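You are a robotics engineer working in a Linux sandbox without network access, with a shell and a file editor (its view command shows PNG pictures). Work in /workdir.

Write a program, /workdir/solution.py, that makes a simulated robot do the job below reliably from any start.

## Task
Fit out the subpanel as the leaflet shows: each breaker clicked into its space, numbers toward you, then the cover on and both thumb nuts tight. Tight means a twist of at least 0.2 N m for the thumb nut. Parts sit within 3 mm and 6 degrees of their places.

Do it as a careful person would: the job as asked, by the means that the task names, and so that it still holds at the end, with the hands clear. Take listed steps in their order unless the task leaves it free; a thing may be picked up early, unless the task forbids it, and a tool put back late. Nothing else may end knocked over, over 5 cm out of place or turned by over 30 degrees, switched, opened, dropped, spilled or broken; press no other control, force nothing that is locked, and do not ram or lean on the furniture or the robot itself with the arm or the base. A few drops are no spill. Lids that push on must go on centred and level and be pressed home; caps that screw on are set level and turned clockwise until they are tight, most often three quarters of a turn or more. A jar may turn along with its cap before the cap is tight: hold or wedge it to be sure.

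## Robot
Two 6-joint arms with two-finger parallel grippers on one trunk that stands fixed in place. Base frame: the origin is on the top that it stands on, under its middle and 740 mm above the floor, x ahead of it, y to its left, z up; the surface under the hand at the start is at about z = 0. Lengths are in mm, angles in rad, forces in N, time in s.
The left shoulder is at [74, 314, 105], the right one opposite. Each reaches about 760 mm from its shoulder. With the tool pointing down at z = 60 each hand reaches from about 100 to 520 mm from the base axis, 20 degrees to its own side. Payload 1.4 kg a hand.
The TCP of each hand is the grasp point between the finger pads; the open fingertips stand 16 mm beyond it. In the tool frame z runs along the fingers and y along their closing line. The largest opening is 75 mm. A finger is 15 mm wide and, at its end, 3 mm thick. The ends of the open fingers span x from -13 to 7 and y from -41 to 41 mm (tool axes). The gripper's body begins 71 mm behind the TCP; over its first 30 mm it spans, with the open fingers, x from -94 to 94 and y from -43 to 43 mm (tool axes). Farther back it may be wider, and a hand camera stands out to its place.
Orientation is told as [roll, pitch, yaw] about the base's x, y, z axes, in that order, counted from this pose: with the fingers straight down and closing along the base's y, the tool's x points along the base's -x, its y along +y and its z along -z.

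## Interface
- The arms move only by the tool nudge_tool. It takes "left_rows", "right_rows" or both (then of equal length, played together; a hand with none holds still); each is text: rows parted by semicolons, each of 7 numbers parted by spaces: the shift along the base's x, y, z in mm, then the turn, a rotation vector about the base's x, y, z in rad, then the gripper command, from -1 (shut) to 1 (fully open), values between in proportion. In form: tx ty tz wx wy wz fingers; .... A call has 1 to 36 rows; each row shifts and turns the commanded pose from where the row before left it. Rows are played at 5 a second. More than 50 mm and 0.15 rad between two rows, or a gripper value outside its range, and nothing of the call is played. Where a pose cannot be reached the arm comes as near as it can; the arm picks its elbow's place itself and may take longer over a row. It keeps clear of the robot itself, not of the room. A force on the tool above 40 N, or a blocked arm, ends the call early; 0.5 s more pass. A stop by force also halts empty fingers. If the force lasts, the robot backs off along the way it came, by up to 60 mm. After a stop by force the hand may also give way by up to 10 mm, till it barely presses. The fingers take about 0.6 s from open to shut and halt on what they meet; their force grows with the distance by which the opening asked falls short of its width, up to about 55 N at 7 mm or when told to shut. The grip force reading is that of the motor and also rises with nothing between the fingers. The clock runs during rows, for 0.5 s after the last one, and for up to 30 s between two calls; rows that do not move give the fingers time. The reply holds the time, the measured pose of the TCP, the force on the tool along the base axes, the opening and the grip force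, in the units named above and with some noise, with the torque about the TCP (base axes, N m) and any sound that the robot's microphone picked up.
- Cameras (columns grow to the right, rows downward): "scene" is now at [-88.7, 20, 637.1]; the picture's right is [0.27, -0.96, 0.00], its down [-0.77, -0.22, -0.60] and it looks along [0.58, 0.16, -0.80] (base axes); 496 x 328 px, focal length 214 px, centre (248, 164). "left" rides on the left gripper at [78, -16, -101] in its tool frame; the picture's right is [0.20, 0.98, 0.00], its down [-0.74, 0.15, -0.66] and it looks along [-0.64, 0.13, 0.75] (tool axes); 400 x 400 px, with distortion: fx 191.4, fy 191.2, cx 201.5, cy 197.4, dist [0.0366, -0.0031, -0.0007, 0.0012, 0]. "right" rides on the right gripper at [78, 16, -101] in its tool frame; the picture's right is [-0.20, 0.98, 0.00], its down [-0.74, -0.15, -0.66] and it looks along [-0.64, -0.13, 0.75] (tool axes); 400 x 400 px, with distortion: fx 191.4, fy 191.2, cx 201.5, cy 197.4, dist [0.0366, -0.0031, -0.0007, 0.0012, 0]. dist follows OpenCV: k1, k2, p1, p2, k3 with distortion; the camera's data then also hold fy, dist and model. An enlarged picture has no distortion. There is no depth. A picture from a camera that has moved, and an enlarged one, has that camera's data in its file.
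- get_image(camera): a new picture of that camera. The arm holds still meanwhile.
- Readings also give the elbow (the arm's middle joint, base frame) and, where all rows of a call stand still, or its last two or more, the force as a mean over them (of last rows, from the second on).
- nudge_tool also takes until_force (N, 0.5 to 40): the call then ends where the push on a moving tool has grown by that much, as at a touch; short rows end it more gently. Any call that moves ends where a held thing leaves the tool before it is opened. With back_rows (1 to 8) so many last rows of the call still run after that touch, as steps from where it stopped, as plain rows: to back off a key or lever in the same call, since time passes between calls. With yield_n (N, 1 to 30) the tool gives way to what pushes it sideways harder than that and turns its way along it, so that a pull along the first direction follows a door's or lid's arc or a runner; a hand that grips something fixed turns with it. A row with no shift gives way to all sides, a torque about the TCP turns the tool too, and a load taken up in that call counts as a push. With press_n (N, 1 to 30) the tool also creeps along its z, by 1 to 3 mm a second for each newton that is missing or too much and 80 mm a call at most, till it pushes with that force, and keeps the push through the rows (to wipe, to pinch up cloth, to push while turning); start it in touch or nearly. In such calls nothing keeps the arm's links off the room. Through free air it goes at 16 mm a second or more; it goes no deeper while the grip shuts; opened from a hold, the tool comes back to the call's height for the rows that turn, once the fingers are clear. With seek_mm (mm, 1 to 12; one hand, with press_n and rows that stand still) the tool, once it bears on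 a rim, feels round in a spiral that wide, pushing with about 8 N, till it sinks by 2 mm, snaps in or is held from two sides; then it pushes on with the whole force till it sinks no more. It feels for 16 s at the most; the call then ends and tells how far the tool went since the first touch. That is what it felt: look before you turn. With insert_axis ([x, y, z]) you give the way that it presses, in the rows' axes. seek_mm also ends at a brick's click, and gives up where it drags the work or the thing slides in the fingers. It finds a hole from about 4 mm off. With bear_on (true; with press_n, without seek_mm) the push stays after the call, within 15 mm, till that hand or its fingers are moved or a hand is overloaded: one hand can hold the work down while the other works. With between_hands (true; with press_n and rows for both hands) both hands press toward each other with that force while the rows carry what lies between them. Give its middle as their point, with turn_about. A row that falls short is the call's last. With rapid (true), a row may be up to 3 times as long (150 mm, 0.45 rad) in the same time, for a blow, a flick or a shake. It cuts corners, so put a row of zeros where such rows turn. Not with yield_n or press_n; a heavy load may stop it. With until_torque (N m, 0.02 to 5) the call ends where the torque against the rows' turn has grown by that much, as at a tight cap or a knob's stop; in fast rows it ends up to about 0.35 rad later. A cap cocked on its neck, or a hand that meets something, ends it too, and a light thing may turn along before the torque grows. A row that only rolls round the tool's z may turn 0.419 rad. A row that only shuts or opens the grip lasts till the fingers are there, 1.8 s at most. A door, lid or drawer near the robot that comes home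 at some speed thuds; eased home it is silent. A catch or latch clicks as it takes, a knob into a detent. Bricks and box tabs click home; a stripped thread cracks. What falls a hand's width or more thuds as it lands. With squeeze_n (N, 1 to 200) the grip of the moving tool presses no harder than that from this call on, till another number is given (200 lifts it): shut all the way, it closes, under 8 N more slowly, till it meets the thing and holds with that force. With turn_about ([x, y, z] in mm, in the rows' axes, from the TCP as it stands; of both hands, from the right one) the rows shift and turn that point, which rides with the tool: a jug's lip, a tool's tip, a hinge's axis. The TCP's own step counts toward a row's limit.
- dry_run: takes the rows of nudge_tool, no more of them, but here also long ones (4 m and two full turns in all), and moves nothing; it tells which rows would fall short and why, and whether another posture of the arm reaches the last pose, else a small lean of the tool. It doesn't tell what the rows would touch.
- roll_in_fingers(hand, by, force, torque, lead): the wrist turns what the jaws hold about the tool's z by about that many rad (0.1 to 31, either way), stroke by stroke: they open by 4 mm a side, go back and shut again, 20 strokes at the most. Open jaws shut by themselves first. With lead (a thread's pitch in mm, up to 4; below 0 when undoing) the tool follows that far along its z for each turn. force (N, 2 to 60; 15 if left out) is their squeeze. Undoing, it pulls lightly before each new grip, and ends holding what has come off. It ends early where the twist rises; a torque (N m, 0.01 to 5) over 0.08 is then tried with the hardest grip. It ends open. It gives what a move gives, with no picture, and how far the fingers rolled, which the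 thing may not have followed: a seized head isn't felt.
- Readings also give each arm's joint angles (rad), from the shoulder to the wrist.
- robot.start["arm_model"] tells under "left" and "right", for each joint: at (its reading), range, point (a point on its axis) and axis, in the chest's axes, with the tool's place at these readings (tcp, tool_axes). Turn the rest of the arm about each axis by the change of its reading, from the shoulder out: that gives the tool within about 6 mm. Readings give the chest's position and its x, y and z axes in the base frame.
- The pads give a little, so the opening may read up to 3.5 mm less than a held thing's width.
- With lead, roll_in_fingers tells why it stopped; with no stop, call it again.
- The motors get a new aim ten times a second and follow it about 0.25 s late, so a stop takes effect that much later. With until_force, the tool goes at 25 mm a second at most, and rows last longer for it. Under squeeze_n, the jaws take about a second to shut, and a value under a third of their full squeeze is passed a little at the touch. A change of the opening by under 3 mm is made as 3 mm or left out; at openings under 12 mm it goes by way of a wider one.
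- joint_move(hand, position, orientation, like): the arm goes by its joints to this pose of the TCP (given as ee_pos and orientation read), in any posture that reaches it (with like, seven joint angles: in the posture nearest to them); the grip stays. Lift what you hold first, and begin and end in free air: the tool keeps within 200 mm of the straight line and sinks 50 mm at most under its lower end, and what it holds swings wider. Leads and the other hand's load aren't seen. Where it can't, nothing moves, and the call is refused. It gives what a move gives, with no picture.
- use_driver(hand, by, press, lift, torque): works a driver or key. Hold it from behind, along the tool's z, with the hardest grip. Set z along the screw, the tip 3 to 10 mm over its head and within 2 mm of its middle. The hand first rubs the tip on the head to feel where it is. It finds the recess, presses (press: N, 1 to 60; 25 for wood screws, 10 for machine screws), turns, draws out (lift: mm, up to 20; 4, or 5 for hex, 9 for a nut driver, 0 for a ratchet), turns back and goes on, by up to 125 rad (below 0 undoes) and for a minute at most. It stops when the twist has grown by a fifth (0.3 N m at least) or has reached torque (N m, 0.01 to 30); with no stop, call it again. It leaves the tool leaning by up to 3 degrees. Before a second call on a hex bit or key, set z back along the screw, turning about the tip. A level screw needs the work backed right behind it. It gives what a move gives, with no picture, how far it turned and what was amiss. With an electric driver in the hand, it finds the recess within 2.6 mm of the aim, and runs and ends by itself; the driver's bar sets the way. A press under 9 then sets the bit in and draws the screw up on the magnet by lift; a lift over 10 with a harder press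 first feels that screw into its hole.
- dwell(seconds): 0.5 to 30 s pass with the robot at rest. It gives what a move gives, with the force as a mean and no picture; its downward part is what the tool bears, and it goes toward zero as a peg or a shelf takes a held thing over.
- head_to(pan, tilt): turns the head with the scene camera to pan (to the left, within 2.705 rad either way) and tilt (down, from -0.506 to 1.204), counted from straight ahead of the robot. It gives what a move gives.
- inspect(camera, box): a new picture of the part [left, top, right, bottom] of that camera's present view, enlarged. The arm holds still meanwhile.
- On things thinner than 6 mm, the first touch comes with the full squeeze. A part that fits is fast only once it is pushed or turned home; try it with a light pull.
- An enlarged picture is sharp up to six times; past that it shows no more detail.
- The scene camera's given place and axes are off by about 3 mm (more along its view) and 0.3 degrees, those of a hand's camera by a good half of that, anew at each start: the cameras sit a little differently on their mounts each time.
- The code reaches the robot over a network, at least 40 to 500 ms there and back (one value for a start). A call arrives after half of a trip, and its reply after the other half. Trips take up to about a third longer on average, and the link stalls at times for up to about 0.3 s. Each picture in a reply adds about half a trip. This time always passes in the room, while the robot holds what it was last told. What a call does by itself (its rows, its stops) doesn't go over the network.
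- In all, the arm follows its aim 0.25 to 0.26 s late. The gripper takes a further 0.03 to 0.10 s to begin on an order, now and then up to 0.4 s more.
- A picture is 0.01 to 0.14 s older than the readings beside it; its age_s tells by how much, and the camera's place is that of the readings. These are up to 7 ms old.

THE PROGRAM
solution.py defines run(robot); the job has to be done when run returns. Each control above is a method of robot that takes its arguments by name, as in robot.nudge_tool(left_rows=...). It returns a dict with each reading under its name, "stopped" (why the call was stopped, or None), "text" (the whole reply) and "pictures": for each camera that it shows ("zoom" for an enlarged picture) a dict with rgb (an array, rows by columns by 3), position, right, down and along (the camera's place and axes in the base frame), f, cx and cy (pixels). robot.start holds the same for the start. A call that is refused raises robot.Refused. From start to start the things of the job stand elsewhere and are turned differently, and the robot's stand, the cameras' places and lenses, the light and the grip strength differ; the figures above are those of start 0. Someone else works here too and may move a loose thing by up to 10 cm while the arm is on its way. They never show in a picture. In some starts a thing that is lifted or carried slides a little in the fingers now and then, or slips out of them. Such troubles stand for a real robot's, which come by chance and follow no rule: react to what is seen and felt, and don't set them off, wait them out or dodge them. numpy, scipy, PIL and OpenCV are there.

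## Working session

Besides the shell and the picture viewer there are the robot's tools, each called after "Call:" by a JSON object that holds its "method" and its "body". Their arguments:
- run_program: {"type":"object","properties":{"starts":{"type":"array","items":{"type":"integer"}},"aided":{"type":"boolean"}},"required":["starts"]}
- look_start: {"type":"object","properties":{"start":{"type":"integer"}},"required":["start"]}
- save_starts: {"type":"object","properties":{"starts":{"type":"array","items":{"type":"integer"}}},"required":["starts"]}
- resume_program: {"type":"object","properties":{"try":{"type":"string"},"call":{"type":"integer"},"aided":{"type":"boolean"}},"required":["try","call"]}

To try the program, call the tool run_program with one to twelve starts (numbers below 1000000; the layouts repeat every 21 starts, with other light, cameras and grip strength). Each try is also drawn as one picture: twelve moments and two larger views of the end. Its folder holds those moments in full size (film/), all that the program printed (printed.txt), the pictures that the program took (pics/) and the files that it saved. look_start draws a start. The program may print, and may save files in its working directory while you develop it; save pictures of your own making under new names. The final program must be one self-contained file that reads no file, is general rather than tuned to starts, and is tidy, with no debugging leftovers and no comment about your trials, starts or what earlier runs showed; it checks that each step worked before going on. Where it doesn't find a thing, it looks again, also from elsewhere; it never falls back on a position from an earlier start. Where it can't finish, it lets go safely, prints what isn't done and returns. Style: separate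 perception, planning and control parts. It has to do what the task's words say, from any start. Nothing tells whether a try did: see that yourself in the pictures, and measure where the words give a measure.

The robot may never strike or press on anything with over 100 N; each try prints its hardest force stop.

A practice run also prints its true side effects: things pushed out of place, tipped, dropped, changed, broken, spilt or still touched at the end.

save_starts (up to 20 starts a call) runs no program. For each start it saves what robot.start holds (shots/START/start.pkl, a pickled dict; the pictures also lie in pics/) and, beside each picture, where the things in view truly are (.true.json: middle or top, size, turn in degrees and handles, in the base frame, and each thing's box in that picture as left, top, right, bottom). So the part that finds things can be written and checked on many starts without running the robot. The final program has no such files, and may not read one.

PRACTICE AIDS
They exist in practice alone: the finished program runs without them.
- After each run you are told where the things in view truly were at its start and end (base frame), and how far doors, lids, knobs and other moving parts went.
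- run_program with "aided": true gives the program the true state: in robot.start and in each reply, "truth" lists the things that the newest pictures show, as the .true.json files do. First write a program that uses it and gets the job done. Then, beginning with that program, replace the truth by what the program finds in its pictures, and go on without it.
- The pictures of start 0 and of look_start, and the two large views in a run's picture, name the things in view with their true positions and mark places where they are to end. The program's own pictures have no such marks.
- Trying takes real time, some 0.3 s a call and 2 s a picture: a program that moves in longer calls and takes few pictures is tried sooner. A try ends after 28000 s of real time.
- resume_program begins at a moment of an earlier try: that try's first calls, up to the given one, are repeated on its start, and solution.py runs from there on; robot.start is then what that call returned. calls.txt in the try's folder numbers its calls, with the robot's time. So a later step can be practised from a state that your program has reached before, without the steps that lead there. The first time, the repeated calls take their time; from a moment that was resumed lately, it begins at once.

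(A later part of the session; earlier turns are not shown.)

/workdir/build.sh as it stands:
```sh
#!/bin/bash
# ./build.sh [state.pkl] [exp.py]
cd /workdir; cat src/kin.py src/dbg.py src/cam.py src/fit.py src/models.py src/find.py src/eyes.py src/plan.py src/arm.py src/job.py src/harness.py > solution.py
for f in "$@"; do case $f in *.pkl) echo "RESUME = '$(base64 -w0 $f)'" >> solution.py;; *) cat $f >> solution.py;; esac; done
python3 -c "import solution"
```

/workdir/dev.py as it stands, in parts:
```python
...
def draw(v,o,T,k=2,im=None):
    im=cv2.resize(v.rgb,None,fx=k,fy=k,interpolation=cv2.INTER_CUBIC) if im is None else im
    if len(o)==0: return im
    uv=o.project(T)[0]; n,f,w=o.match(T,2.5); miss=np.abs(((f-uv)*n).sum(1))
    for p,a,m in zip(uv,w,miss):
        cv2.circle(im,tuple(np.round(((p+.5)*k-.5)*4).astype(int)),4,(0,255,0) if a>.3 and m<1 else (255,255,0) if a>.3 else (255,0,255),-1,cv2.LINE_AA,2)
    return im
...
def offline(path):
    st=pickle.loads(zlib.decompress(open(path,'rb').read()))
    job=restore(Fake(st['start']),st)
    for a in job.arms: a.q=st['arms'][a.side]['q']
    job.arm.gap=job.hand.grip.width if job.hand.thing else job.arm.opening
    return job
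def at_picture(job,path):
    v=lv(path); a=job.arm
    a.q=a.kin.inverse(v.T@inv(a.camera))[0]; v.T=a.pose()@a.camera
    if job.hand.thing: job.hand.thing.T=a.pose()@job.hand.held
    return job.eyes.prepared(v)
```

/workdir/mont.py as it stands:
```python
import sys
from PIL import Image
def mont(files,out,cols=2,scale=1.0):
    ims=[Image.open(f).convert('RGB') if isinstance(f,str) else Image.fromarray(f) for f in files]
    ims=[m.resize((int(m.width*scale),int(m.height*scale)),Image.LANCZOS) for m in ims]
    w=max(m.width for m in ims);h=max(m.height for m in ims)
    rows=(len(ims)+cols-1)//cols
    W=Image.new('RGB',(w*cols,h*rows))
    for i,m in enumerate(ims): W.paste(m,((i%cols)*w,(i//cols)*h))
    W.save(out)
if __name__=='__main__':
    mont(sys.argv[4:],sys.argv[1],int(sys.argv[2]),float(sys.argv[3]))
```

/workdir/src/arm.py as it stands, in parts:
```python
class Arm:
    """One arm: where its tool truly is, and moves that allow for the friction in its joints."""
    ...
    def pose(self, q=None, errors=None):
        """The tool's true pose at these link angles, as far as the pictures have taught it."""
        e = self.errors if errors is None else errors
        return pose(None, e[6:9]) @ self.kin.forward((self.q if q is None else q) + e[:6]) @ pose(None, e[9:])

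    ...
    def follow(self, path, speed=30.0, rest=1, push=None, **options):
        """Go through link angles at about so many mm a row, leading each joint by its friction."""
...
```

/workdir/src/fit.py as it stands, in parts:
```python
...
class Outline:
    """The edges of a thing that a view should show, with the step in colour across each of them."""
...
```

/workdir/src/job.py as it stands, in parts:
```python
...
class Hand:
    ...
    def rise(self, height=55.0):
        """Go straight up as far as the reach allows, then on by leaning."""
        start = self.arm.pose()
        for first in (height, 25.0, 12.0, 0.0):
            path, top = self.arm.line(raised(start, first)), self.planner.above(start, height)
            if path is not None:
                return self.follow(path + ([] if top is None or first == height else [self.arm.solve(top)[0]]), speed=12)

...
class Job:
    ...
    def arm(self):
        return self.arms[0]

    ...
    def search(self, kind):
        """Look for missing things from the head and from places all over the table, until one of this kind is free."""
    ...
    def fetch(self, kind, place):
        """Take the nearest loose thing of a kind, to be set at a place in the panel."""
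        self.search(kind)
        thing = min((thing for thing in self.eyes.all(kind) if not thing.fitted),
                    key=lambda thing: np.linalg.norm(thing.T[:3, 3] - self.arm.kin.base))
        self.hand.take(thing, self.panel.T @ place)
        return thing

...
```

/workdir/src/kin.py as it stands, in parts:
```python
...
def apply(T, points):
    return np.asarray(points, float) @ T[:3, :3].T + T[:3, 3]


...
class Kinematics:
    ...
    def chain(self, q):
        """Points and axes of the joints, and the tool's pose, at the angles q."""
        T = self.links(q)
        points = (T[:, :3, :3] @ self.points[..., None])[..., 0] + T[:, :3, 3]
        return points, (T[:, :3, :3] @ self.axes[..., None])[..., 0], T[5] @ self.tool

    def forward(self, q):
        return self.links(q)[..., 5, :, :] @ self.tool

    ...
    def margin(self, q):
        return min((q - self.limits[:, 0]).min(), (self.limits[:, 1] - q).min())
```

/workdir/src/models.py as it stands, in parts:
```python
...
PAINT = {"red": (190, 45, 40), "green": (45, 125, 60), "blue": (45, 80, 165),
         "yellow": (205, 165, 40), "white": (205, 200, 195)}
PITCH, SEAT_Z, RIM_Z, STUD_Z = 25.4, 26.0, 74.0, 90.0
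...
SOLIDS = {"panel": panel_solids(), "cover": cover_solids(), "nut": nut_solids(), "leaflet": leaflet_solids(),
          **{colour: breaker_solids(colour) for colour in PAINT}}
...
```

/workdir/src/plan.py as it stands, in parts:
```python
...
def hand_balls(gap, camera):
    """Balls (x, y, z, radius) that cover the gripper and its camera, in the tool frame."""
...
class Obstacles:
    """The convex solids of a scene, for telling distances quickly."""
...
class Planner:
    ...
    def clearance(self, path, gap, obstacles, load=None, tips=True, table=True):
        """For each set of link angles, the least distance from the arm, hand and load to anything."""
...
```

```bash
cd /workdir && cat > t9.py <<'E'
from dev import *
import re
job=offline('runs/023_start1/state_step1_18.pkl'); arm,idle=job.arms; pl=job.planner
out,iq=pickle.load(open('runs/024_start1/probe.pkl','rb'))
arm.errors[:]=0
hb=hand_balls(56,arm.camera[:3,3])
res=[]
for name,qs,text in out:
    m=re.search(r"\(row (\d+): the arm would meet (the other arm|the robot's body|[^;]*)",text)
    if not m: 
        k=None; q=qs[-1]
    else:
        k=int(m[1])-4
        if k<1: continue
        q=qs[k-1]
    res.append((name,k is not None,q,m[2] if m else text[:30]))
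pickle.dump(res,open('probe_res.pkl','wb'))
for name,hit,q,why in res:
    T=arm.pose(q); c=apply(T,hb[:,:3])
    centre={'idle':idle.kin.base,'own':arm.kin.base,'mast':np.zeros(3)}[name]
    d=np.linalg.norm((c-centre)[:,:2],axis=1)-hb[:,3]; i=d.argmin()
    cl=pl.clearance(q,56,Obstacles(pl.fixed),table=False)[0]
    if hit: print(name,why[4:9],f'cl {cl:.0f} d {d[i]:.0f} ball',hb[i,:3].round().astype(int).tolist(),'at',(c[i]-centre).round().astype(int).tolist())
print('nohit min', sorted(round(pl.clearance(q,56,Obstacles(pl.fixed),table=False)[0]) for name,hit,q,why in res if not hit))
E
python3 t9.py | awk '{print}' | sort -k1,1 -k4,4n | head -190
```

```text
idle other cl -55 d 14 ball [-81, 41, -62] at [25, 11, 173]
idle other cl -41 d 35 ball [83, -15, -108] at [21, 48, 216]
idle other cl -38 d 14 ball [-81, 41, -62] at [12, 25, 173]
idle other cl -38 d 22 ball [-81, 41, -62] at [24, 27, 213]
idle other cl -29 d 23 ball [83, -15, -108] at [15, 38, 229]
idle other cl -28 d 18 ball [-81, 41, -62] at [-14, 29, 189]
idle other cl -28 d 74 ball [-31, -41, -62] at [83, 29, 114]
idle other cl -26 d 35 ball [-81, -41, -62] at [28, 41, 159]
idle other cl -26 d 36 ball [-77, 0, -87] at [1, 54, 214]
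idle other cl -25 d 19 ball [-81, 41, -62] at [-1, 33, 189]
idle other cl -24 d 30 ball [-81, -41, -62] at [-23, 38, 198]
idle other cl -24 d 30 ball [-81, -41, -62] at [16, 41, 184]
idle other cl -21 d 46 ball [-81, -41, -62] at [11, 59, 150]
idle other cl -21 d 54 ball [-6, -41, -62] at [60, 33, 180]
idle other cl -21 d 56 ball [-81, -41, -62] at [70, 4, 161]
idle other cl -20 d 29 ball [-81, 41, -62] at [6, 42, 164]
idle other cl -18 d 69 ball [-56, -41, -62] at [78, 26, 132]
idle other cl -16 d 33 ball [-81, -41, -62] at [-21, 42, 182]
idle other cl -16 d 58 ball [-77, 27, -87] at [68, 32, 163]
idle other cl -11 d 62 ball [-56, -41, -62] at [66, 37, 149]
idle other cl -8 d 42 ball [-81, 41, -62] at [8, 56, 149]
idle other cl -6 d 59 ball [4, -31, 5] at [45, 44, 135]
idle other cl -6 d 62 ball [4, -31, 5] at [49, 44, 132]
idle other cl -6 d 66 ball [-81, 41, -62] at [67, 43, 120]
idle other cl -5 d 55 ball [-6, -41, -62] at [10, 68, 193]
idle other cl -5 d 64 ball [83, -15, -108] at [-15, 80, 123]
idle other cl -4 d 48 ball [83, -15, -108] at [-29, 59, 161]
idle other cl -4 d 55 ball [-81, -41, -62] at [20, 66, 189]
idle other cl -3 d 69 ball [4, -31, 5] at [61, 39, 128]
idle robot cl -2 d 216 ball [-26, 36, -24] at [29, 223, 122]
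idle other cl -1 d 66 ball [-31, -41, -62] at [43, 67, 147]
idle other cl 0 d 91 ball [-6, -41, -62] at [74, 74, 173]
idle robot cl 0 d 153 ball [-81, -41, -62] at [-16, 167, 169]
idle robot cl 1 d 135 ball [-81, -41, -62] at [-10, 149, 136]
idle robot cl 1 d 170 ball [-81, -41, -62] at [15, 184, 173]
idle other cl 2 d 65 ball [3, -30, 14] at [45, 50, 124]
idle other cl 2 d 73 ball [-6, -41, -62] at [68, 55, 142]
idle other cl 3 d 59 ball [-6, 41, -62] at [11, 72, 145]
idle robot cl 3 d 147 ball [-81, -41, -62] at [42, 156, 185]
idle robot cl 3 d 67 ball [-81, -41, -62] at [50, 63, 135]
idle other cl 5 d 65 ball [-81, -41, -62] at [39, 69, 126]
idle other cl 5 d 68 ball [4, -31, 5] at [52, 49, 76]
idle other cl 7 d 59 ball [-81, 41, -62] at [-5, 73, 120]
idle robot cl 7 d 81 ball [-81, -41, -62] at [73, 61, 141]
idle other cl 9 d 67 ball [4, -31, 5] at [45, 54, 74]
idle other cl 12 d 64 ball [3, -30, 14] at [10, 66, 99]
idle other cl 12 d 70 ball [-5, -30, 14] at [17, 71, 108]
mast robot cl -17 d 24 ball [-56, -41, -62] at [16, -34, 123]
mast robot cl -12 d 16 ball [-77, 27, -87] at [34, -3, 138]
mast robot cl -12 d 19 ball [-31, -41, -62] at [23, -23, 145]
mast robot cl -11 d 22 ball [-31, -41, -62] at [30, -20, 141]
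mast robot cl -10 d 11 ball [25, -5, -123] at [9, -16, 234]
mast robot cl -10 d 40 ball [-6, -41, -62] at [42, 34, 110]
mast robot cl -9 d 12 ball [-11, -27, -87] at [22, -19, 196]
mast robot cl -9 d 19 ball [-6, -41, -62] at [32, 5, 139]
mast robot cl -9 d 25 ball [-6, -41, -62] at [29, -26, 138]
mast robot cl -9 d 6 ball [45, -8, -119] at [11, -7, 214]
mast robot cl -9 d 7 ball [-6, -41, -62] at [21, 1, 180]
mast robot cl -9 d 9 ball [25, -5, -123] at [15, 4, 219]
mast robot cl -8 d 16 ball [-6, -41, -62] at [5, -29, 163]
mast robot cl -8 d 21 ball [-6, -41, -62] at [35, 1, 138]
mast robot cl -7 d 25 ball [-81, -41, -62] at [3, -39, 131]
mast robot cl -7 d 30 ball [-6, -41, -62] at [42, 13, 137]
mast robot cl -7 d 5 ball [-11, -27, -87] at [11, -20, 210]
mast robot cl -7 d 9 ball [62, -11, -116] at [11, -12, 164]
mast robot cl -5 d 11 ball [83, -15, -108] at [-16, -24, 213]
mast robot cl -5 d 19 ball [-6, -41, -62] at [33, 2, 165]
mast robot cl -5 d 33 ball [-56, -41, -62] at [45, 14, 119]
mast robot cl -4 d -2 ball [45, -8, -119] at [2, -4, 241]
mast robot cl -4 d 16 ball [0, -35, -24] at [19, -15, 147]
mast robot cl -4 d 25 ball [-6, -41, -62] at [38, 3, 141]
mast robot cl -4 d 32 ball [45, -8, -119] at [4, 38, 183]
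mast robot cl -3 d 21 ball [83, -15, -108] at [-24, -31, 207]
mast robot cl -3 d 34 ball [83, -15, -108] at [20, 48, 162]
mast robot cl -2 d 26 ball [83, -15, -108] at [-26, -35, 198]
mast robot cl -2 d 3 ball [83, -15, -108] at [4, -20, 172]
mast robot cl -2 d 33 ball [-6, -41, -62] at [44, -15, 147]
mast robot cl -1 d 22 ball [83, -15, -108] at [-16, 36, 165]
mast robot cl -1 d 5 ball [-6, -41, -62] at [4, 19, 188]
mast robot cl 0 d 0 ball [-6, -41, -62] at [14, -3, 189]
mast robot cl 1 d -10 ball [83, -15, -108] at [-2, 7, 212]
mast robot cl 1 d 16 ball [-77, 0, -87] at [-1, 34, 221]
mast robot cl 1 d 17 ball [-81, 41, -62] at [16, 27, 138]
mast robot cl 1 d 3 ball [83, -15, -108] at [3, 20, 182]
mast robot cl 2 d 8 ball [-56, -41, -62] at [9, -20, 179]
mast robot cl 4 d 45 ball [-6, -41, -62] at [56, 18, 109]
mast robot cl 4 d 7 ball [83, -15, -108] at [3, 24, 188]
mast robot cl 5 d -8 ball [83, -15, -108] at [-2, 9, 226]
mast robot cl 5 d 44 ball [-6, -41, -62] at [57, -11, 112]
mast robot cl 5 d 45 ball [-6, -41, -62] at [57, -17, 110]
mast robot cl 6 d 19 ball [-81, 41, -62] at [6, 32, 154]
mast robot cl 6 d 25 ball [-81, 41, -62] at [13, 36, 182]
mast robot cl 6 d 44 ball [-6, -41, -62] at [58, 5, 120]
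mast robot cl 7 d 42 ball [-31, 41, -62] at [-13, 55, 171]
mast robot cl 8 d 15 ball [-81, -41, -62] at [3, -28, 185]
mast robot cl 8 d 29 ball [45, -8, -119] at [19, -31, 180]
mast robot cl 8 d 51 ball [-31, 41, -62] at [-15, 63, 185]
mast robot cl 9 d -1 ball [-81, -41, -62] at [13, -2, 189]
mast robot cl 9 d 6 ball [-81, -41, -62] at [14, 14, 174]
mast robot cl 9 d 9 ball [-77, 0, -87] at [17, 20, 168]
mast robot cl 10 d 12 ball [-81, -41, -62] at [22, 13, 154]
mast robot cl 10 d 23 ball [-81, 41, -62] at [4, 37, 160]
mast robot cl 10 d 25 ball [-81, 41, -62] at [-6, 39, 169]
mast robot cl 27 d 147 ball [-6, 41, -62] at [105, -121, 116]
nohit min [-37, -29, -7, -6, 0, 3, 9, 21, 26, 34]
own robot cl -13 d 35 ball [83, -15, -108] at [-8, -51, 155]
own robot cl 0 d 52 ball [-31, -41, -62] at [49, 44, 163]
own robot cl 1 d 40 ball [-6, -41, -62] at [31, 44, 169]
own robot cl 1 d 46 ball [83, -15, -108] at [64, 5, 169]
own robot cl 1 d 51 ball [-6, -41, -62] at [64, 10, 146]
own robot cl 1 d 51 ball [83, -15, -108] at [55, -41, 160]
own robot cl 1 d 52 ball [-6, 41, -62] at [66, 5, 155]
own robot cl 2 d 48 ball [-6, -41, -62] at [61, 4, 166]
own robot cl 2 d 55 ball [83, -15, -108] at [72, -6, 198]
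own robot cl 3 d 53 ball [83, -15, -108] at [58, -40, 160]
own robot cl 4 d 50 ball [-31, 41, -62] at [45, 46, 168]
own robot cl 4 d 51 ball [83, -15, -108] at [68, 0, 172]
own robot cl 4 d 53 ball [-31, -41, -62] at [19, -64, 156]
own robot cl 5 d 54 ball [-6, -41, -62] at [57, -38, 149]
own robot cl 7 d 39 ball [83, -15, -108] at [23, 51, 175]
own robot cl 7 d 50 ball [83, -15, -108] at [-5, 67, 212]
own robot cl 7 d 55 ball [83, -15, -108] at [37, -63, 156]
own robot cl 7 d 57 ball [83, -15, -108] at [-15, 72, 149]
own robot cl 8 d 49 ball [83, -15, -108] at [-30, 59, 176]
own robot cl 9 d 54 ball [45, -8, -119] at [33, -52, 204]
own robot cl 9 d 57 ball [83, -15, -108] at [34, 67, 144]
own robot cl 9 d 62 ball [-6, -41, -62] at [2, -76, 150]
own robot cl 10 d 26 ball [83, -15, -108] at [43, 7, 196]
own robot cl 10 d 58 ball [83, -15, -108] at [-23, 72, 156]
own robot cl 11 d 60 ball [-31, -41, -62] at [31, 67, 170]
own robot cl 12 d 37 ball [83, -15, -108] at [-20, -50, 219]
own robot cl 12 d 60 ball [83, -15, -108] at [27, -72, 154]
own robot cl 12 d 61 ball [-6, 41, -62] at [73, -17, 145]
own robot cl 12 d 65 ball [-31, -41, -62] at [52, -59, 136]
own robot cl 13 d 40 ball [83, -15, -108] at [57, -8, 181]
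own robot cl 13 d 54 ball [83, -15, -108] at [70, -12, 190]
own robot cl 13 d 61 ball [-6, 41, -62] at [24, -71, 145]
own robot cl 14 d 65 ball [-31, -41, -62] at [29, -73, 133]
own robot cl 16 d 101 ball [-31, 41, -62] at [3, 115, 118]
own robot cl 16 d 103 ball [-6, 41, -62] at [-31, 113, 110]
own robot cl 16 d 11 ball [45, -8, -119] at [-2, -18, 227]
own robot cl 16 d 30 ball [83, -15, -108] at [27, -40, 226]
own robot cl 16 d 41 ball [83, -15, -108] at [48, -34, 228]
own robot cl 16 d 66 ball [83, -15, -108] at [-44, 70, 173]
own robot cl 16 d 69 ball [-6, -41, -62] at [83, 3, 158]
own robot cl 16 d 71 ball [-6, -41, -62] at [41, 74, 115]
own robot cl 18 d 24 ball [83, -15, -108] at [-39, 12, 236]
own robot cl 18 d 49 ball [83, -15, -108] at [62, 24, 194]
own robot cl 18 d 72 ball [-6, -41, -62] at [0, 86, 130]
own robot cl 18 d 75 ball [-6, 41, -62] at [61, -65, 116]
own robot cl 20 d 23 ball [83, -15, -108] at [-12, 39, 188]
own robot cl 20 d 3 ball [83, -15, -108] at [-13, 15, 219]
own robot cl 20 d 37 ball [83, -15, -108] at [29, -46, 202]
own robot cl 20 d 72 ball [83, -15, -108] at [78, -43, 136]
own robot cl 21 d 69 ball [-6, 41, -62] at [77, 30, 125]
own robot cl 22 d 71 ball [-31, 41, -62] at [80, 31, 111]
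own robot cl 22 d 71 ball [-6, 41, -62] at [83, -17, 122]
own robot cl 22 d 75 ball [-6, -41, -62] at [53, 71, 123]
own robot cl 23 d 72 ball [83, -15, -108] at [87, -21, 176]
own robot cl 23 d 75 ball [-31, 41, -62] at [34, 82, 122]
own robot cl 27 d 19 ball [83, -15, -108] at [33, 16, 194]
own robot cl 27 d 75 ball [-6, -41, -62] at [80, -38, 123]
own robot cl 27 d 76 ball [-31, 41, -62] at [86, 27, 110]
own robot cl 27 d 76 ball [83, -15, -108] at [-48, -80, 178]
own robot cl 28 d 6 ball [83, -15, -108] at [-3, 24, 220]
own robot cl 32 d 30 ball [83, -15, -108] at [46, 12, 200]
own robot cl 44 d 10 ball [83, -15, -108] at [4, -27, 212]
```

```bash
cd /workdir
grep -l "slipped\|left the tool" runs/*/printed.txt; for f in $(grep -l "slipped" runs/*/printed.txt); do echo "## $f"; grep -B7 -A6 "slipped" $f | cut -c1-220; done | head -120
```

```text
runs/014_start0/printed.txt
runs/014_start10/printed.txt
runs/016_start0/printed.txt
runs/019_start0/printed.txt
runs/021_start14/printed.txt
runs/021_start2/printed.txt
runs/023_start5/printed.txt
## runs/014_start0/printed.txt
in hand 0.91 169 [-1.9 -3.2 -3.6 -2.   0.3  3.1]
move yellow A0.1 None
look yellow 0.85 403 True [-3.5  0.9 -3.8 -0.6  0.1 -2.8]
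   turned 0.67
move yellow A0.1 None
grasp yellow [ 0.7  0.1 -0.4  0.1 -0.2  0.1] [0.1 0.6 2.7]
   REPLY {'stopped': 'stopped in row 9 (left hand): the held thing left the tool; the commanded pose is now the measured one', 'stopped in row 9 (left hand)': 'the held thing left the tool; the commanded pose is now the 
Trouble with the yellow breaker in space 7: it slipped out of the fingers.
=== the yellow breaker in space 7  t=342
found yellow [423. 447.] -141
move yellow A0.1 None
look yellow 0.86 336 True [-2.4 -3.5 -3.7 -0.5  0.1 -1. ]
   turned 0.68
move yellow A0.1 None
## runs/014_start10/printed.txt
look yellow 0.76 361 True [-0.9 -3.   4.2  0.1  0.5  0.9]
   turned 0.65
move yellow A1.0 [360. 534.]
grasp yellow [ 0.2 -0.9 -0.3 -0.3 -0.1 -0.2] [8.8 3.6 2.3]
lifted 43.4 [-10.1  -4.4  -4.1] lag [ -7.   23.1  -7.2  -0.5  -8.9 -12.1]
in hand 0.92 174 [ 3.2  0.3 -0.4 -0.2  0.1 -0. ]
   REPLY {'stopped': 'stopped in row 10 (left hand): the held thing left the tool; the commanded pose is now the measured one', 'stopped in row 10 (left hand)': 'the held thing left the tool; the commanded pose is now th
Trouble with the yellow breaker in space 7: it slipped out of the fingers.
=== the yellow breaker in space 7  t=849
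Trouble with the yellow breaker in space 7: no yellow is in sight.
=== the yellow breaker in space 7  t=959
Trouble with the yellow breaker in space 7: no yellow is in sight.
=== the yellow breaker in space 7  t=1065
Trouble with the yellow breaker in space 7: no yellow is in sight.
## runs/019_start0/printed.txt
  press 20 [3.6 0.4 3.1 0.  1.  0. ] [ 1.  -1.  20.5]
  press 25 [ 4.8  1.9  4.8 -0.4  1.2  0.1] [ 0.1 -1.9 24.4]
  press 30 [ 5.6  2.   8.5 -0.9  1.5  0.2] [ 3.3 -2.  29.6]
  press 34 [ 5.7  2.1  9.1 -0.9  1.5  0.2] [ 2.1 -1.5 34.6]
  press 36 [ 5.9  2.1  9.3 -1.   1.5  0.1] [ 0.2 -0.8 36.5]
  press 36 [ 6.   2.2  9.4 -1.   1.5  0.2] [ 1.  -0.7 36.5]
   REPLY {'stopped': 'stopped in row 6 (left hand): the held thing left the tool; the commanded pose is now the measured one'}
Trouble with the red breaker in space 3: it slipped out of the fingers.
=== the red breaker in space 3  t=436
move red A0.4 None
look red 0.88 382 True [-6.3  2.1 -2.4 -0.1  0.6  0.2]
   turned 0.69
move red A0.4 None
grasp red [-0.2 -0.  -1.5] [8.7 0.3 3. ]
   REPLY {'stopped': 'stopped in row 7 (left hand): the held thing left the tool; the commanded pose is now the measured one'}
Trouble with the red breaker in space 3: it slipped out of the fingers.
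=== the red breaker in space 3  t=460
   REPLY {'left hand out of reach, approached as far as the arm can': 'row 3 (row 3: the arm would meet the other arm; short by 15.0 mm and 0.035 rad)'}
found red [465. 142.] -139
move red B0.2s0.5 [388. 366.]
look red 0.47 21 False [-0.1 -3.1 -0.2 -0.   0.  -0.3]
Trouble with the red breaker in space 3: the red is no longer where it was.
## runs/021_start14/printed.txt
  press 27 -0.5 [-4.3 -3.1 39.3] [ 0.4 -1.  24.4]
  press 29 -3 [-4.7 -3.2 37.9] [-1.5 -4.1 26.3]
  press 29 3 [-3.9 -3.9 37.6] [-0.2  1.4 26.6]
  press 33 0 [-4.2 -3.5 37.3] [-2.  -0.9 30.1]
  press 33 -5 [-5.5 -2.9 37.5] [-1.5 -5.7 30.8]
  press 33 5 [-2.5 -4.9 36.9] [ 0.6  3.2 32.6]
   REPLY {'stopped': 'stopped in row 6 (right hand): the held thing left the tool; the commanded pose is now the measured one', 'heard': 'pop'}
Trouble with the red breaker in space 6: it slipped out of the fingers.
=== the red breaker in space 6  t=387
found red [ 356. -198.] -60
move red A0.1 None
look red 0.41 8 False [ 8.8  0.4  0.2  0.  -0.  -5.4]
Trouble with the red breaker in space 6: the red is no longer where it was.
=== the red breaker in space 6  t=422
```

```bash
cd /workdir && grep -B9 -A12 "slipped" runs/023_start5/printed.txt | cut -c1-200 | head -70; echo; grep -B6 -A6 "slipped" runs/021_start2/printed.txt | cut -c1-200 | head -20; for f in runs/0{14,19,21,23}_*/printed.txt; do echo $f $(grep -c "^lifted" $f) $(grep "^in hand" $f | sed 's/.*\[//; s/\]//' | awk '{d=sqrt($1*$1+$2*$2+$3*$3); if (d>6.5) printf "%.0f ", d}'); done
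```

```text
runs/014_start0/printed.txt 11
runs/014_start10/printed.txt 11
runs/014_start14/printed.txt 0
runs/014_start2/printed.txt 17
runs/019_start0/printed.txt 4
runs/019_start14/printed.txt 7
runs/021_start14/printed.txt 5
runs/021_start2/printed.txt 14
runs/023_start1/printed.txt 2
runs/023_start12/printed.txt 0
runs/023_start14/printed.txt 5
runs/023_start17/printed.txt 11
runs/023_start5/printed.txt 13 9 11
runs/023_start7/printed.txt 17 13
```

```bash
cd /workdir && grep -n -B9 -A12 "left the tool" runs/023_start5/printed.txt | cut -c1-200 | head -50; grep -n "^move\|^  off\|^Trouble\|^gone" runs/023_start7/printed.txt | cut -c1-100 | uniq -f1 | awk '{printf "%s; ", $0}'
```

```text
271-  stroke 3 13.9 False 24.7 [-1.7 -1.5 12.8]
272-  stroke 4 17.3 False 23.9 [-2.4 -1.4 13.6]
273-  stroke 5 20.8 False 24.7 [-2.6 -1.9 13.3]
274-nut 0.86 227 [-1.8 -1.2 -2.5 -0.5  0.3  0. ]
275-  stroke 6 24.2 False 23.9 [-3.5 -2.6 14.1]
276-  stroke 7 27.7 False 24.7 [-3.6 -3.1 14.3]
277-  stroke 8 31.2 False 23.9 [-3.5 -2.7 14.4]
278-nut 0.8 224 [-2.8 -1.5 -2.1 -0.4  0.3 -0. ]
279-  stroke 9 34.6 False 24.7 [-2.9 -2.  12.8]
280:   REPLY {'stopped': 'stopped in row 23 (left hand): the held thing left the tool'}
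281-  stroke 10 36.7 False 0.0 [-14.   12.9  21.5]
282-  stroke 11 36.9 True 23.9 [-0.2 -2.1 10.5]
283-nut 0.79 235 [-1.5 -1.3 -2.2 -0.6  0.1 -0. ]
284-=== the second thumb nut  t=1058
285-move nut A0.5 [192. -54.]
286-look nut 0.82 186 True [-20.1  12.5   1.4  -0.5  -0.1  -0.4]
287-move nut A0.4 None
288-look nut 0.86 200 True [-0.3 -3.2  2.7 -0.7 -0.2  0.5]
289-move nut A0.4 None
290-grasp nut [-0.   1.  -1.4] [ 6.1 -7.4  0.8]
291-lifted 24.2 [-5.9  7.7 -2.7] lag [  2.4  26.7 -26.1  17.   -7.9   7.4]
292-in hand 0.79 177 [-3.1  0.2  0.4  0.5 -0.6  0. ]
20:move green A0.2 [  80. -110.]; 27:  off [-0.6 -2.1  1.1]; 29:move green A0.2 None; 36:  off [-0.3  2.4  1.5]; 67:move red A0.2 None; 74:  off [-0.1  2.4  1.6]; 90:move blue A0.2 None; 97:  off [-2.5  2.4  1.3]; 113:move white A0.4 None; 115:gone red 0.07 62; 116:gone blue 0.09 75; 117:Trouble with the white breaker in space 5: the white is no longer where it was.; 122:move white A0.4 None; 125:move white A0.5 [388. 506.]; 129:  off [-9.4  2.3  8.4]; 131:move white A0.2 None; 138:  off [-0.7  2.4  1.7]; 154:move red A0.4 None; 157:move red A0.3 None; 159:Trouble with the red breaker in space 6: the fingers came down on something.; 161:move red A0.3 None; 164:Trouble with the red breaker in space 6: the red is no longer where it was.; 166:move red A0.4 None; 173:  off [-3.2  2.4  3.4]; 191:move yellow A1.0 [388. 506.]; 194:move yellow A1.0s0.2 [388. 506.]; 198:  off [-2.6  2.7  3.2]; 200:move yellow A0.2 None; 207:  off [-4.   2.4  1.2]; 209:move yellow A0.2 None; 216:  off [1.2 2.4 1.2]; 233:move blue A1.0 [388. 506.]; 240:  off [-4.3  2.2  0.4]; 242:move blue A0.2 None; 249:  off [-3.7  2.4  1.2]; 251:move blue A0.2 None; 258:  off [-1.6  2.4  1.4]; 280:move cover A0.7 [388. 534.]; 285:Trouble with the cover: the fingers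 came down on something.; 287:move cover A0.7 [388. 534.]; 289:Trouble with the cover: the cover is no longer where it was.; 292:move cover A0.7 [388. 534.]; 299:  off [0.7 2.1 4.5]; 301:move cover A0.2 None; 308:  off [-2.6  2.3  1.2]; 323:move nut A0.2 None; 329:  off [-0.4  2.4 -1.5]; 356:move nut A0.2 None; 358:move nut B0.2 None; 364:  off [-2.2  2.8 -2.2]; 
```

```bash
cd /workdir && cat > t9.py <<'E'
from dev import *
job=offline('runs/023_start1/state_step1_18.pkl'); arm,idle=job.arms; pl=job.planner
res=pickle.load(open('probe_res.pkl','rb')); arm.errors[:]=0
hb=hand_balls(56,arm.camera[:3,3])
def seg(c,a,b):
    t=np.clip((c-a)@(b-a)/((b-a)@(b-a)),0,1); return np.linalg.norm(c-a-t[:,None]*(b-a),axis=1)
for name,who in (('own',arm),('idle',idle)):
  rows=[]
  for nm,hit,q,why in res:
    if nm!=name or not hit or (name=='idle' and 'other' not in why): continue
    c=apply(arm.pose(q),hb[:,:3]); P=who.kin.chain(q if who is arm else idle.q)[0]
    ds=(np.linalg.norm(c-P[1],axis=1)-hb[:,3]).min(); du=(seg(c,P[1],P[2])-hb[:,3]).min()
    db=(seg(c,who.kin.base,who.kin.base+[0,0,105])-hb[:,3]).min()
    rows.append((ds,du,db))
  rows=np.array(rows)
  best=[]
  for Rs in range(40,95,3):
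    for Ru in range(25,70,3):
      for Rb in range(40,90,3):
        cl=(rows-[Rs,Ru,Rb]).min(1); best.append((np.mean(np.maximum(cl-3,0)**2)*20+np.mean(cl**2),Rs,Ru,Rb))
  b=min(best); print(name,b,np.sort((rows-b[1:]).min(1)).round())
E
python3 t9.py; sed -n 110,126p runs/023_start7/printed.txt | cut -c1-200; sed -n 154,168p runs/023_start7/printed.txt | cut -c1-200; sed -n 278,298p runs/023_start7/printed.txt | cut -c1-200
```

```text
own (np.float64(286.80510275635123), 67, 37, 73) [-21. -19. -19. -19. -18. -18. -18. -17. -17. -17. -16. -16. -16. -16. -16. -15. -15. -15. -15. -15. -14. -14. -14. -14. -14. -14. -14. -14. -14. -13. -13.
 -13. -13. -13. -11. -11. -11. -11. -10. -10. -10. -10. -10.  -9.  -9.  -9.  -9.  -8.  -6.  -4.  -1.  -0.  -0.   1.   1.   2.   2.   5.   7.   8.  15.  16.]
idle (np.float64(696.4014172592424), 76, 25, 88) [-30. -30. -29. -29. -28. -28. -28. -28. -27. -27. -26. -26. -25. -25. -25. -24. -24. -24. -23. -22. -21. -21. -21. -21. -21. -21. -20. -20. -20. -19. -18.
 -17. -17. -16. -11.   6.   6.   9.  14.  17.]
   REPLY {'heard': 'snap'}
  press 21 -0.5 [-5.   0.8 46.7] [ 0.6 -1.4 19.8]
=== the white breaker in space 5  t=265
move white A0.4 None
look white 0.16 387 False [ 31.  -15.1  -1.6   0.    0.1  -4.4]
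gone red 0.07 62
gone blue 0.09 75
Trouble with the white breaker in space 5: the white is no longer where it was.
=== the white breaker in space 5  t=270
found red [543. 411.] -166
found blue [658. 496.] -127
found white [501. 548.] -119
move white A0.4 None
look white 0.85 352 True [-12.2   5.9   9.1   0.2   1.5   0.2]
   turned 0.7
move white A0.5 [388. 506.]
grasp white [-0.4 -0.2 -1.3] [6.4 3.3 2.5]
move red A0.4 None
look red 0.89 362 True [  4.7   4.5 -11.    0.1  -1.8  -0.3]
   turned 0.69
move red A0.3 None
grasp red [ -9.5  -1.4 -27.1] [-6.9 -1.1  0.9]
Trouble with the red breaker in space 6: the fingers came down on something.
=== the red breaker in space 6  t=394
move red A0.3 None
look red 0.17 412 False [-0.5 -1.8  2.8 -0.2 -0.2  0.3]
found red [555. 416.] -165
Trouble with the red breaker in space 6: the red is no longer where it was.
=== the red breaker in space 6  t=399
move red A0.4 None
look red 0.88 374 True [ 2.8 -1.   2.4  0.1  0.5 -0.1]
   turned 0.69
look cover 0.83 568 True [ -9.8 -17.6   2.1   0.    0.3   7.8]
   turned 0.76
move cover A0.7 [388. 534.]
look cover 0.7 441 True [ 6.1 -5.2 -6.3 -1.1 -0.8 -0.4]
   turned 0.42
move cover A0.7 [388. 534.]
grasp cover [-1.9 -0.7 -7.2] [-2.  -1.7  3.6]
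Trouble with the cover: the fingers came down on something.
=== the cover  t=766
move cover A0.7 [388. 534.]
look cover 0.16 495 False [-1.6  8.8 -0.   0.1  0.2  0.8]
Trouble with the cover: the cover is no longer where it was.
=== the cover  t=775
found cover [603. 471.] -122
move cover A0.7 [388. 534.]
look cover 0.71 538 True [-2.2  3.5  1.7 -0.2  0.4 -0.5]
   turned 0.4
move cover A0.7 [388. 534.]
grasp cover [-0. -0. -4.] [-7.3 -2.3 -0.9]
lifted 52.9 [-0.6  1.  -4.8] lag [  7.1 -26.9  19.6   6.5  -8.2   9.1]
in hand 0.71 576 [-0.5 -2.2 -0.3 -0.1  0.2 -0.2]
```

```bash
cd /workdir && ls runs/023_start7 | head -30 | tr '\n' ' '; awk '$0 ~ / 2[67][0-9]\.[0-9] ?s/ || $0 ~ / 39[0-9]\.[0-9] ?s/ || $0 ~ / 38[0-9]\.[0-9] ?s/' runs/023_start7/calls.txt | cut -c1-260 | head -40; head -5 runs/023_start7/calls.txt | cut -c1-300
```

```text
calls.txt film film.png pics printed.txt solution.py state_cover_in_hand_537.pkl state_nut_in_hand_574.pkl state_nut_in_hand_690.pkl state_nut_started_588.pkl state_nut_started_705.pkl state_step10_673.pkl state_step11_804.pkl state_step1_18.pkl state_step2_97.pkl state_step3_137.pkl state_step4_169.pkl state_step5_247.pkl state_step6_304.pkl state_step7_383.pkl state_step8_461.pkl state_step9_561.pkl 166 261.0 s nudge_tool
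167 262.1 s nudge_tool
168 263.2 s nudge_tool
169 265.4 s nudge_tool
170 266.5 s nudge_tool
171 269.5 s nudge_tool
172 269.7 s inspect
173 270.3 s get_image
174 274.5 s head_to
175 274.8 s get_image
176 275.2 s inspect
177 275.5 s inspect
178 275.8 s inspect
179 276.2 s inspect
180 278.2 s head_to
181 278.4 s get_image
182 278.8 s inspect
183 279.1 s inspect
184 279.5 s inspect
185 279.8 s inspect
251 380.0 s get_image
252 382.6 s nudge_tool
253 383.9 s nudge_tool
254 385.8 s nudge_tool
255 387.1 s nudge_tool
256 388.4 s nudge_tool
257 389.8 s nudge_tool
258 392.0 s nudge_tool
259 394.4 s nudge_tool
260 395.6 s nudge_tool
261 395.9 s inspect
262 396.4 s get_image
263 399.2 s nudge_tool
1 1.3 s head_to
2 1.5 s get_image
3 1.9 s inspect
4 2.2 s inspect
5 2.5 s inspect
```

```bash
cd /workdir && ls runs/023_start7/pics | grep -v json | sed -n '55,95p' | tr '\n' ' '; python3 - <<'E'
import json,glob
for f in sorted(glob.glob('/workdir/runs/023_start7/pics/*.json')):
    n=int(f.split('/')[-1].split('_')[0])
    d=json.load(open(f))
    if 'scene' not in f and 1: 
        if n<0: continue
E
cat runs/023_start7/pics/$(ls runs/023_start7/pics | grep json | sed -n 50p)
```

```text
214_zoom.png 215_zoom.png 216_zoom.png 218_zoom.png 219_left.png 231_zoom.png 233_zoom.png 244_zoom.png 245_left.png 255_zoom.png 257_left.png 259_zoom.png 266_zoom.png 272_zoom.png 286_zoom.png 287_left.png 298_zoom.png 299_left.png 302_zoom.png 303_left.png 312_zoom.png 314_left.png 316_zoom.png 323_zoom.png 329_zoom.png 334_zoom.png 347_zoom.png 348_left.png 360_zoom.png 362_zoom.png 373_zoom.png 374_left.png 380_zoom.png 382_zoom.png 391_zoom.png 392_left.png 399_zoom.png 401_left.png 403_zoom.png 410_zoom.png 416_zoom.png {"position": [-94.5, 31.6, 635.3], "right": [0.4349, -0.9005, 0.0], "down":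 [-0.7326, -0.3538, -0.5814], "along": [0.5236, 0.2528, -0.8136], "f": 442.7, "cx": 37.0, "cy": 303.5, "age_s": 0.03}
```

```bash
cd /workdir && ls runs/023_start7/pics | grep -v json | grep "^1[3-9]" | tr '\n' ' '; python3 mont.py pics/m.png 4 1 $(ls runs/023_start7/pics/*.png | grep -E "/(15[0-9]|16[0-9]|17[0-9])_(left|zoom)" | head -0) runs/023_start7/pics/{286_zoom,287_left,298_zoom,299_left}.png
```

```text
134_zoom.png 137_left.png 139_zoom.png 145_zoom.png 151_zoom.png 167_zoom.png 168_left.png 175_zoom.png 177_left.png 180_zoom.png 182_zoom.png 188_zoom.png 
```

```bash
cd /workdir && ls runs/023_start7/pics | grep -v json | sed -n '14,56p' | tr '\n' ' '; grep -c . runs/023_start7/calls.txt; grep -n "get_image\|inspect" runs/023_start7/calls.txt | sed -n '14,56p' | awk '{printf "%s:%s ", $1,$4}'
```

```text
017_left.png 020_left.png 023_zoom.png 024_left.png 034_zoom.png 037_zoom.png 051_zoom.png 052_left.png 059_zoom.png 063_left.png 065_zoom.png 073_zoom.png 076_zoom.png 081_zoom.png 085_zoom.png 092_zoom.png 099_zoom.png 106_zoom.png 122_zoom.png 123_left.png 134_zoom.png 137_left.png 139_zoom.png 145_zoom.png 151_zoom.png 167_zoom.png 168_left.png 175_zoom.png 177_left.png 180_zoom.png 182_zoom.png 188_zoom.png 203_zoom.png 204_left.png 206_scene.png 207_zoom.png 208_zoom.png 209_zoom.png 210_zoom.png 212_scene.png 213_zoom.png 214_zoom.png 215_zoom.png 804
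21:21:get_image 29:29:inspect 31:31:inspect 42:42:inspect 43:43:get_image 49:49:inspect 51:51:get_image 53:53:inspect 59:59:inspect 62:62:inspect 66:66:inspect 69:69:inspect 75:75:inspect 81:81:inspect 87:87:inspect 100:100:inspect 101:101:get_image 111:111:inspect 113:113:get_image 115:115:inspect 120:120:inspect 126:126:inspect 140:140:inspect 141:141:get_image 147:147:inspect 149:149:get_image 151:151:inspect 153:153:inspect 159:159:inspect 172:172:inspect 173:173:get_image 175:175:get_image 176:176:inspect 177:177:inspect 178:178:inspect 179:179:inspect 181:181:get_image 182:182:inspect 183:183:inspect 184:184:inspect 185:185:inspect 187:187:inspect 188:188:get_image 
```

```bash
cd /workdir && python3 - <<'E'
from dev import *
job=offline('runs/023_start7/state_step4_169.pkl'); arm=job.arm
ims=[]
for n in ('203_zoom','204_left','218_zoom','219_left'):
    p=f'runs/023_start7/pics/{n}.png'
    v=at_picture(job,p); print(n,json.load(open(p.replace('.png','.json')))['age_s'],arm.pose()[:3,3],arm.q*57.3)
    im=None
    for t in job.eyes.things:
        if t.kind in PAINT and not t.fitted:
            o=Outline(v,SOLIDS[t.kind],t.T,[]); im=draw(v,o,t.T,1,im)
    ims.append(cv2.resize(im,(400,400)))
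Image.fromarray(np.hstack(ims)).save('pics/m.png')
E
```

```text
203_zoom 0.053 [475.2 533.1 113.1] [-26.3  55.1  26.5  88.2 103.9  34.5]
204_left 0.055 [480.5 535.5 117.6] [-26.3  55.4  25.1  87.6 103.9  34.4]
218_zoom 0.033 [478.7 529.4 112.2] [-25.9  53.2  30.6  85.2 103.   33.3]
219_left 0.035 [479.3 529.5 112.5] [-25.9  53.1  30.7  85.  103.   33.3]
```

View /workdir/pics/m.png

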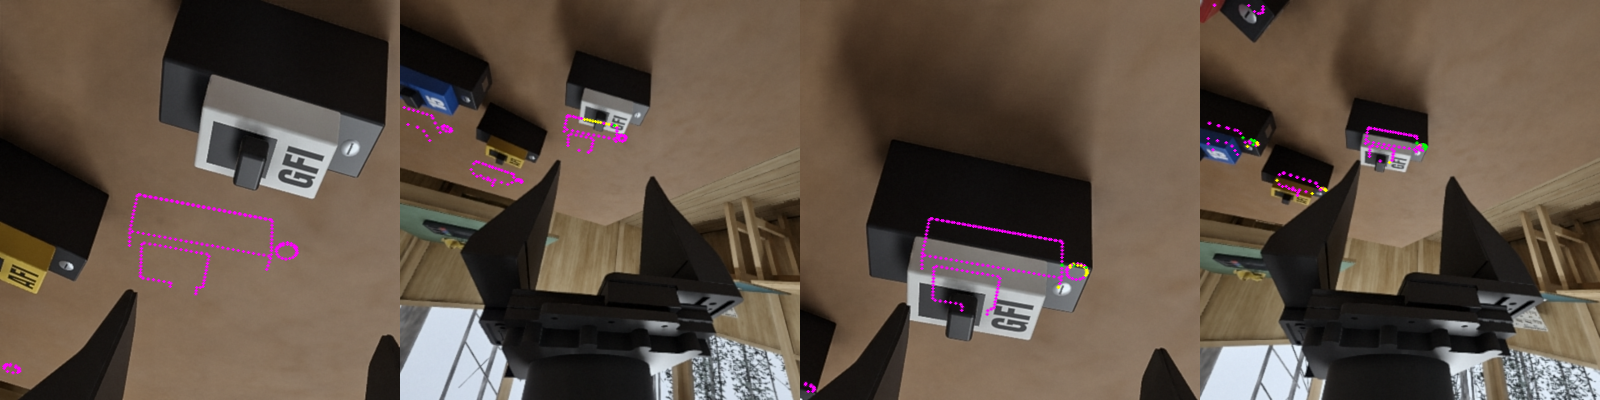

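```bash
cd /workdir && cat > exp.py <<'E'
def EXPERIMENT(job):
    arm = job.arm
    old = Arm.read
    def read(self, reply):
        old(self, reply)
        print("   t=%.1f" % reply["time_s"], "cmd", np.degrees(self.command), "motor", np.degrees(self.motor), "cmdpos", self.kin.forward(self.command)[:3,3], "read", self.reading[:3,3], self.force)
    Arm.read = read
    oldsend = Arm.send
    def send(self, commands, **o):
        print("   send", len(commands), "minmargin %.3f" % min(self.kin.margin(q) for q in commands), "min bend %.2f" % min(q[2]+self.kin.fore_bend for q in commands))
        return oldsend(self, commands, **o)
    Arm.send = send
    print(np.degrees(arm.errors[:6]), arm.errors[6:], arm.kin.fore_bend)
    try:
        job.fetch("white", pose(None, (0.5 * PITCH, 0, SEAT_Z)))
    except Trouble as t:
        print(t)
    for i in range(3):
        arm.read(job.eyes.robot.dwell(seconds=0.5))
    rep = job.eyes.robot.get_image(camera="left")
    print(list(rep))
E
./build.sh runs/023_start7/state_step4_169.pkl exp.py
```

```text
(no output)
```

Call:
{"method": "resume_program", "body": {"try": "023_start7", "call": 169}}

```text
start 7: the program ran to its end; ended at 277 s after 8 calls; force stops 0; side effects: none; picture: runs/025_start7/film.png
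truly, at the start (base frame, mm): kitchen subpanel middle [397.0, 208.0, 45.0], turned -134.0 degrees; panel cover middle [754.0, 312.0, 11.0], turned -124.0 degrees; green double breaker middle [75.0, 77.0, 36.0], turned -154.0 degrees; red breaker middle [547.0, 410.0, 36.0], turned -166.0 degrees; blue breaker middle [131.0, -37.0, 36.0], turned -155.0 degrees; white breaker middle [503.0, 546.0, 36.0], turned -119.0 degrees; red breaker middle [194.0, 120.0, 36.0], turned -118.0 degrees; yellow breaker middle [649.0, 584.0, 36.0], turned -139.0 degrees; blue breaker middle [663.0, 495.0, 36.0], turned -127.0 degrees; thumb nut middle [282.0, 23.0, 8.0], turned -118.0 degrees; thumb nut middle [199.0, 7.0, 8.0], turned -120.0 degrees; subpanel leaflet middle [523.0, 4.0, 133.0], turned -135.0 degrees
truly, at the end (base frame, mm): kitchen subpanel middle [397.0, 208.0, 45.0], turned -134.0 degrees; panel cover middle [754.0, 312.0, 11.0], turned -124.0 degrees; green double breaker middle [450.0, 263.0, 62.0], turned -134.0 degrees; red breaker middle [547.0, 410.0, 36.0], turned -166.0 degrees; blue breaker middle [406.0, 217.0, 62.0], turned -134.0 degrees; white breaker middle [503.0, 546.0, 36.0], turned -119.0 degrees; red breaker middle [424.0, 236.0, 62.0], turned -134.0 degrees; yellow breaker middle [649.0, 584.0, 36.0], turned -139.0 degrees; blue breaker middle [663.0, 495.0, 36.0], turned -127.0 degrees; thumb nut middle [282.0, 23.0, 8.0], turned -118.0 degrees; thumb nut middle [199.0, 7.0, 8.0], turned -120.0 degrees
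[-0.1 -0.1 -0.6 -4.3 -1.3 -0.4] [-23.    0.9   1.1   0.3   1.8  -0.7] -0.24043927681828575
move white A0.4 None
   send 1 minmargin 0.088 min bend 1.00
   t=266.6 cmd [10.1 25.6 70.9 83.  99.6 55.7] motor [10.1 24.7 71.8 82.6 99.4 55.7] cmdpos [414.6 228.2 130.6] read [412.4 228.  132.2] [-5.7  0.6 -2.3]
   send 11 minmargin 0.042 min bend 0.25
   t=269.5 cmd [-26.4  54.   28.2  85.6 104.4  33.8] motor [-26.4  56.3  23.7  89.7 103.8  34.6] cmdpos [485.  530.8 109.5] read [481.4 525.9 108.9] [-1.3 -0.7 -0.3]
look white 0.1 370 False [ 23.3 -18.5   0.   -0.1  -0.1  -2. ]
gone red 0.08 63
the white is no longer where it was
   t=273.8 cmd [-26.4  54.   28.2  85.6 104.4  33.8] motor [-26.4  57.2  22.5  89.  103.8  34.4] cmdpos [485.  530.8 109.5] read [486.5 528.7 106.7] [3.8 1.7 0.6]
   t=275.1 cmd [-26.4  54.   28.2  85.6 104.4  33.8] motor [-26.4  56.1  25.   87.9 103.8  34.4] cmdpos [485.  530.8 109.5] read [485.6 528.1 105.5] [ 1.1  0.3 -0.1]
   t=276.3 cmd [-26.4  54.   28.2  85.6 104.4  33.8] motor [-26.4  56.1  24.9  87.9 103.8  34.4] cmdpos [485.  530.8 109.5] read [485.6 528.1 105.6] [1.3 0.3 0.5]
['stopped', 'text', 'taken', 'pictures']
```

```bash
cd /workdir && cat > exp.py <<'E'
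def EXPERIMENT(job):
    arm, r = job.arm, job.eyes.robot
    job.hand.rise(40)
    home = np.radians([-10, 20, 70, 75, 100, 30])
    for speed in (35, 20):
      for bend, j4 in ((0.25, 85.6), (0.25, 70), (0.15, 60), (0.6, 86), (0.35, 82), (0.45, 83), (0.35, 50)):
        arm.follow([home], speed=35)
        q = np.radians([-26, 48 - 25 * bend, 0, j4, 104, 34]); q[2] = bend - arm.kin.fore_bend
        arm.follow([q], speed=speed)
        print(speed, bend, j4, "t=%.1f" % arm.reply["time_s"], "cmd", np.degrees(arm.command[1:4]), "motor", np.degrees(arm.motor[1:4]), "off", arm.reading[:3,3]-arm.kin.forward(arm.command)[:3,3])
        p0 = (arm.reading @ arm.camera)[:3, 3]
        o = []
        for i in range(3):
            o.append(np.array(r.inspect(camera="left", box=[0,0,80,80])["pictures"]["zoom"]["position"]) - p0)
        arm.read(r.dwell(seconds=0.5))
        print("      ", *o, "then", np.degrees(arm.motor[1:4]), (arm.reading @ arm.camera)[:3, 3] - p0)
E
./build.sh runs/023_start7/state_step4_169.pkl exp.py
```

```text
(no output)
```

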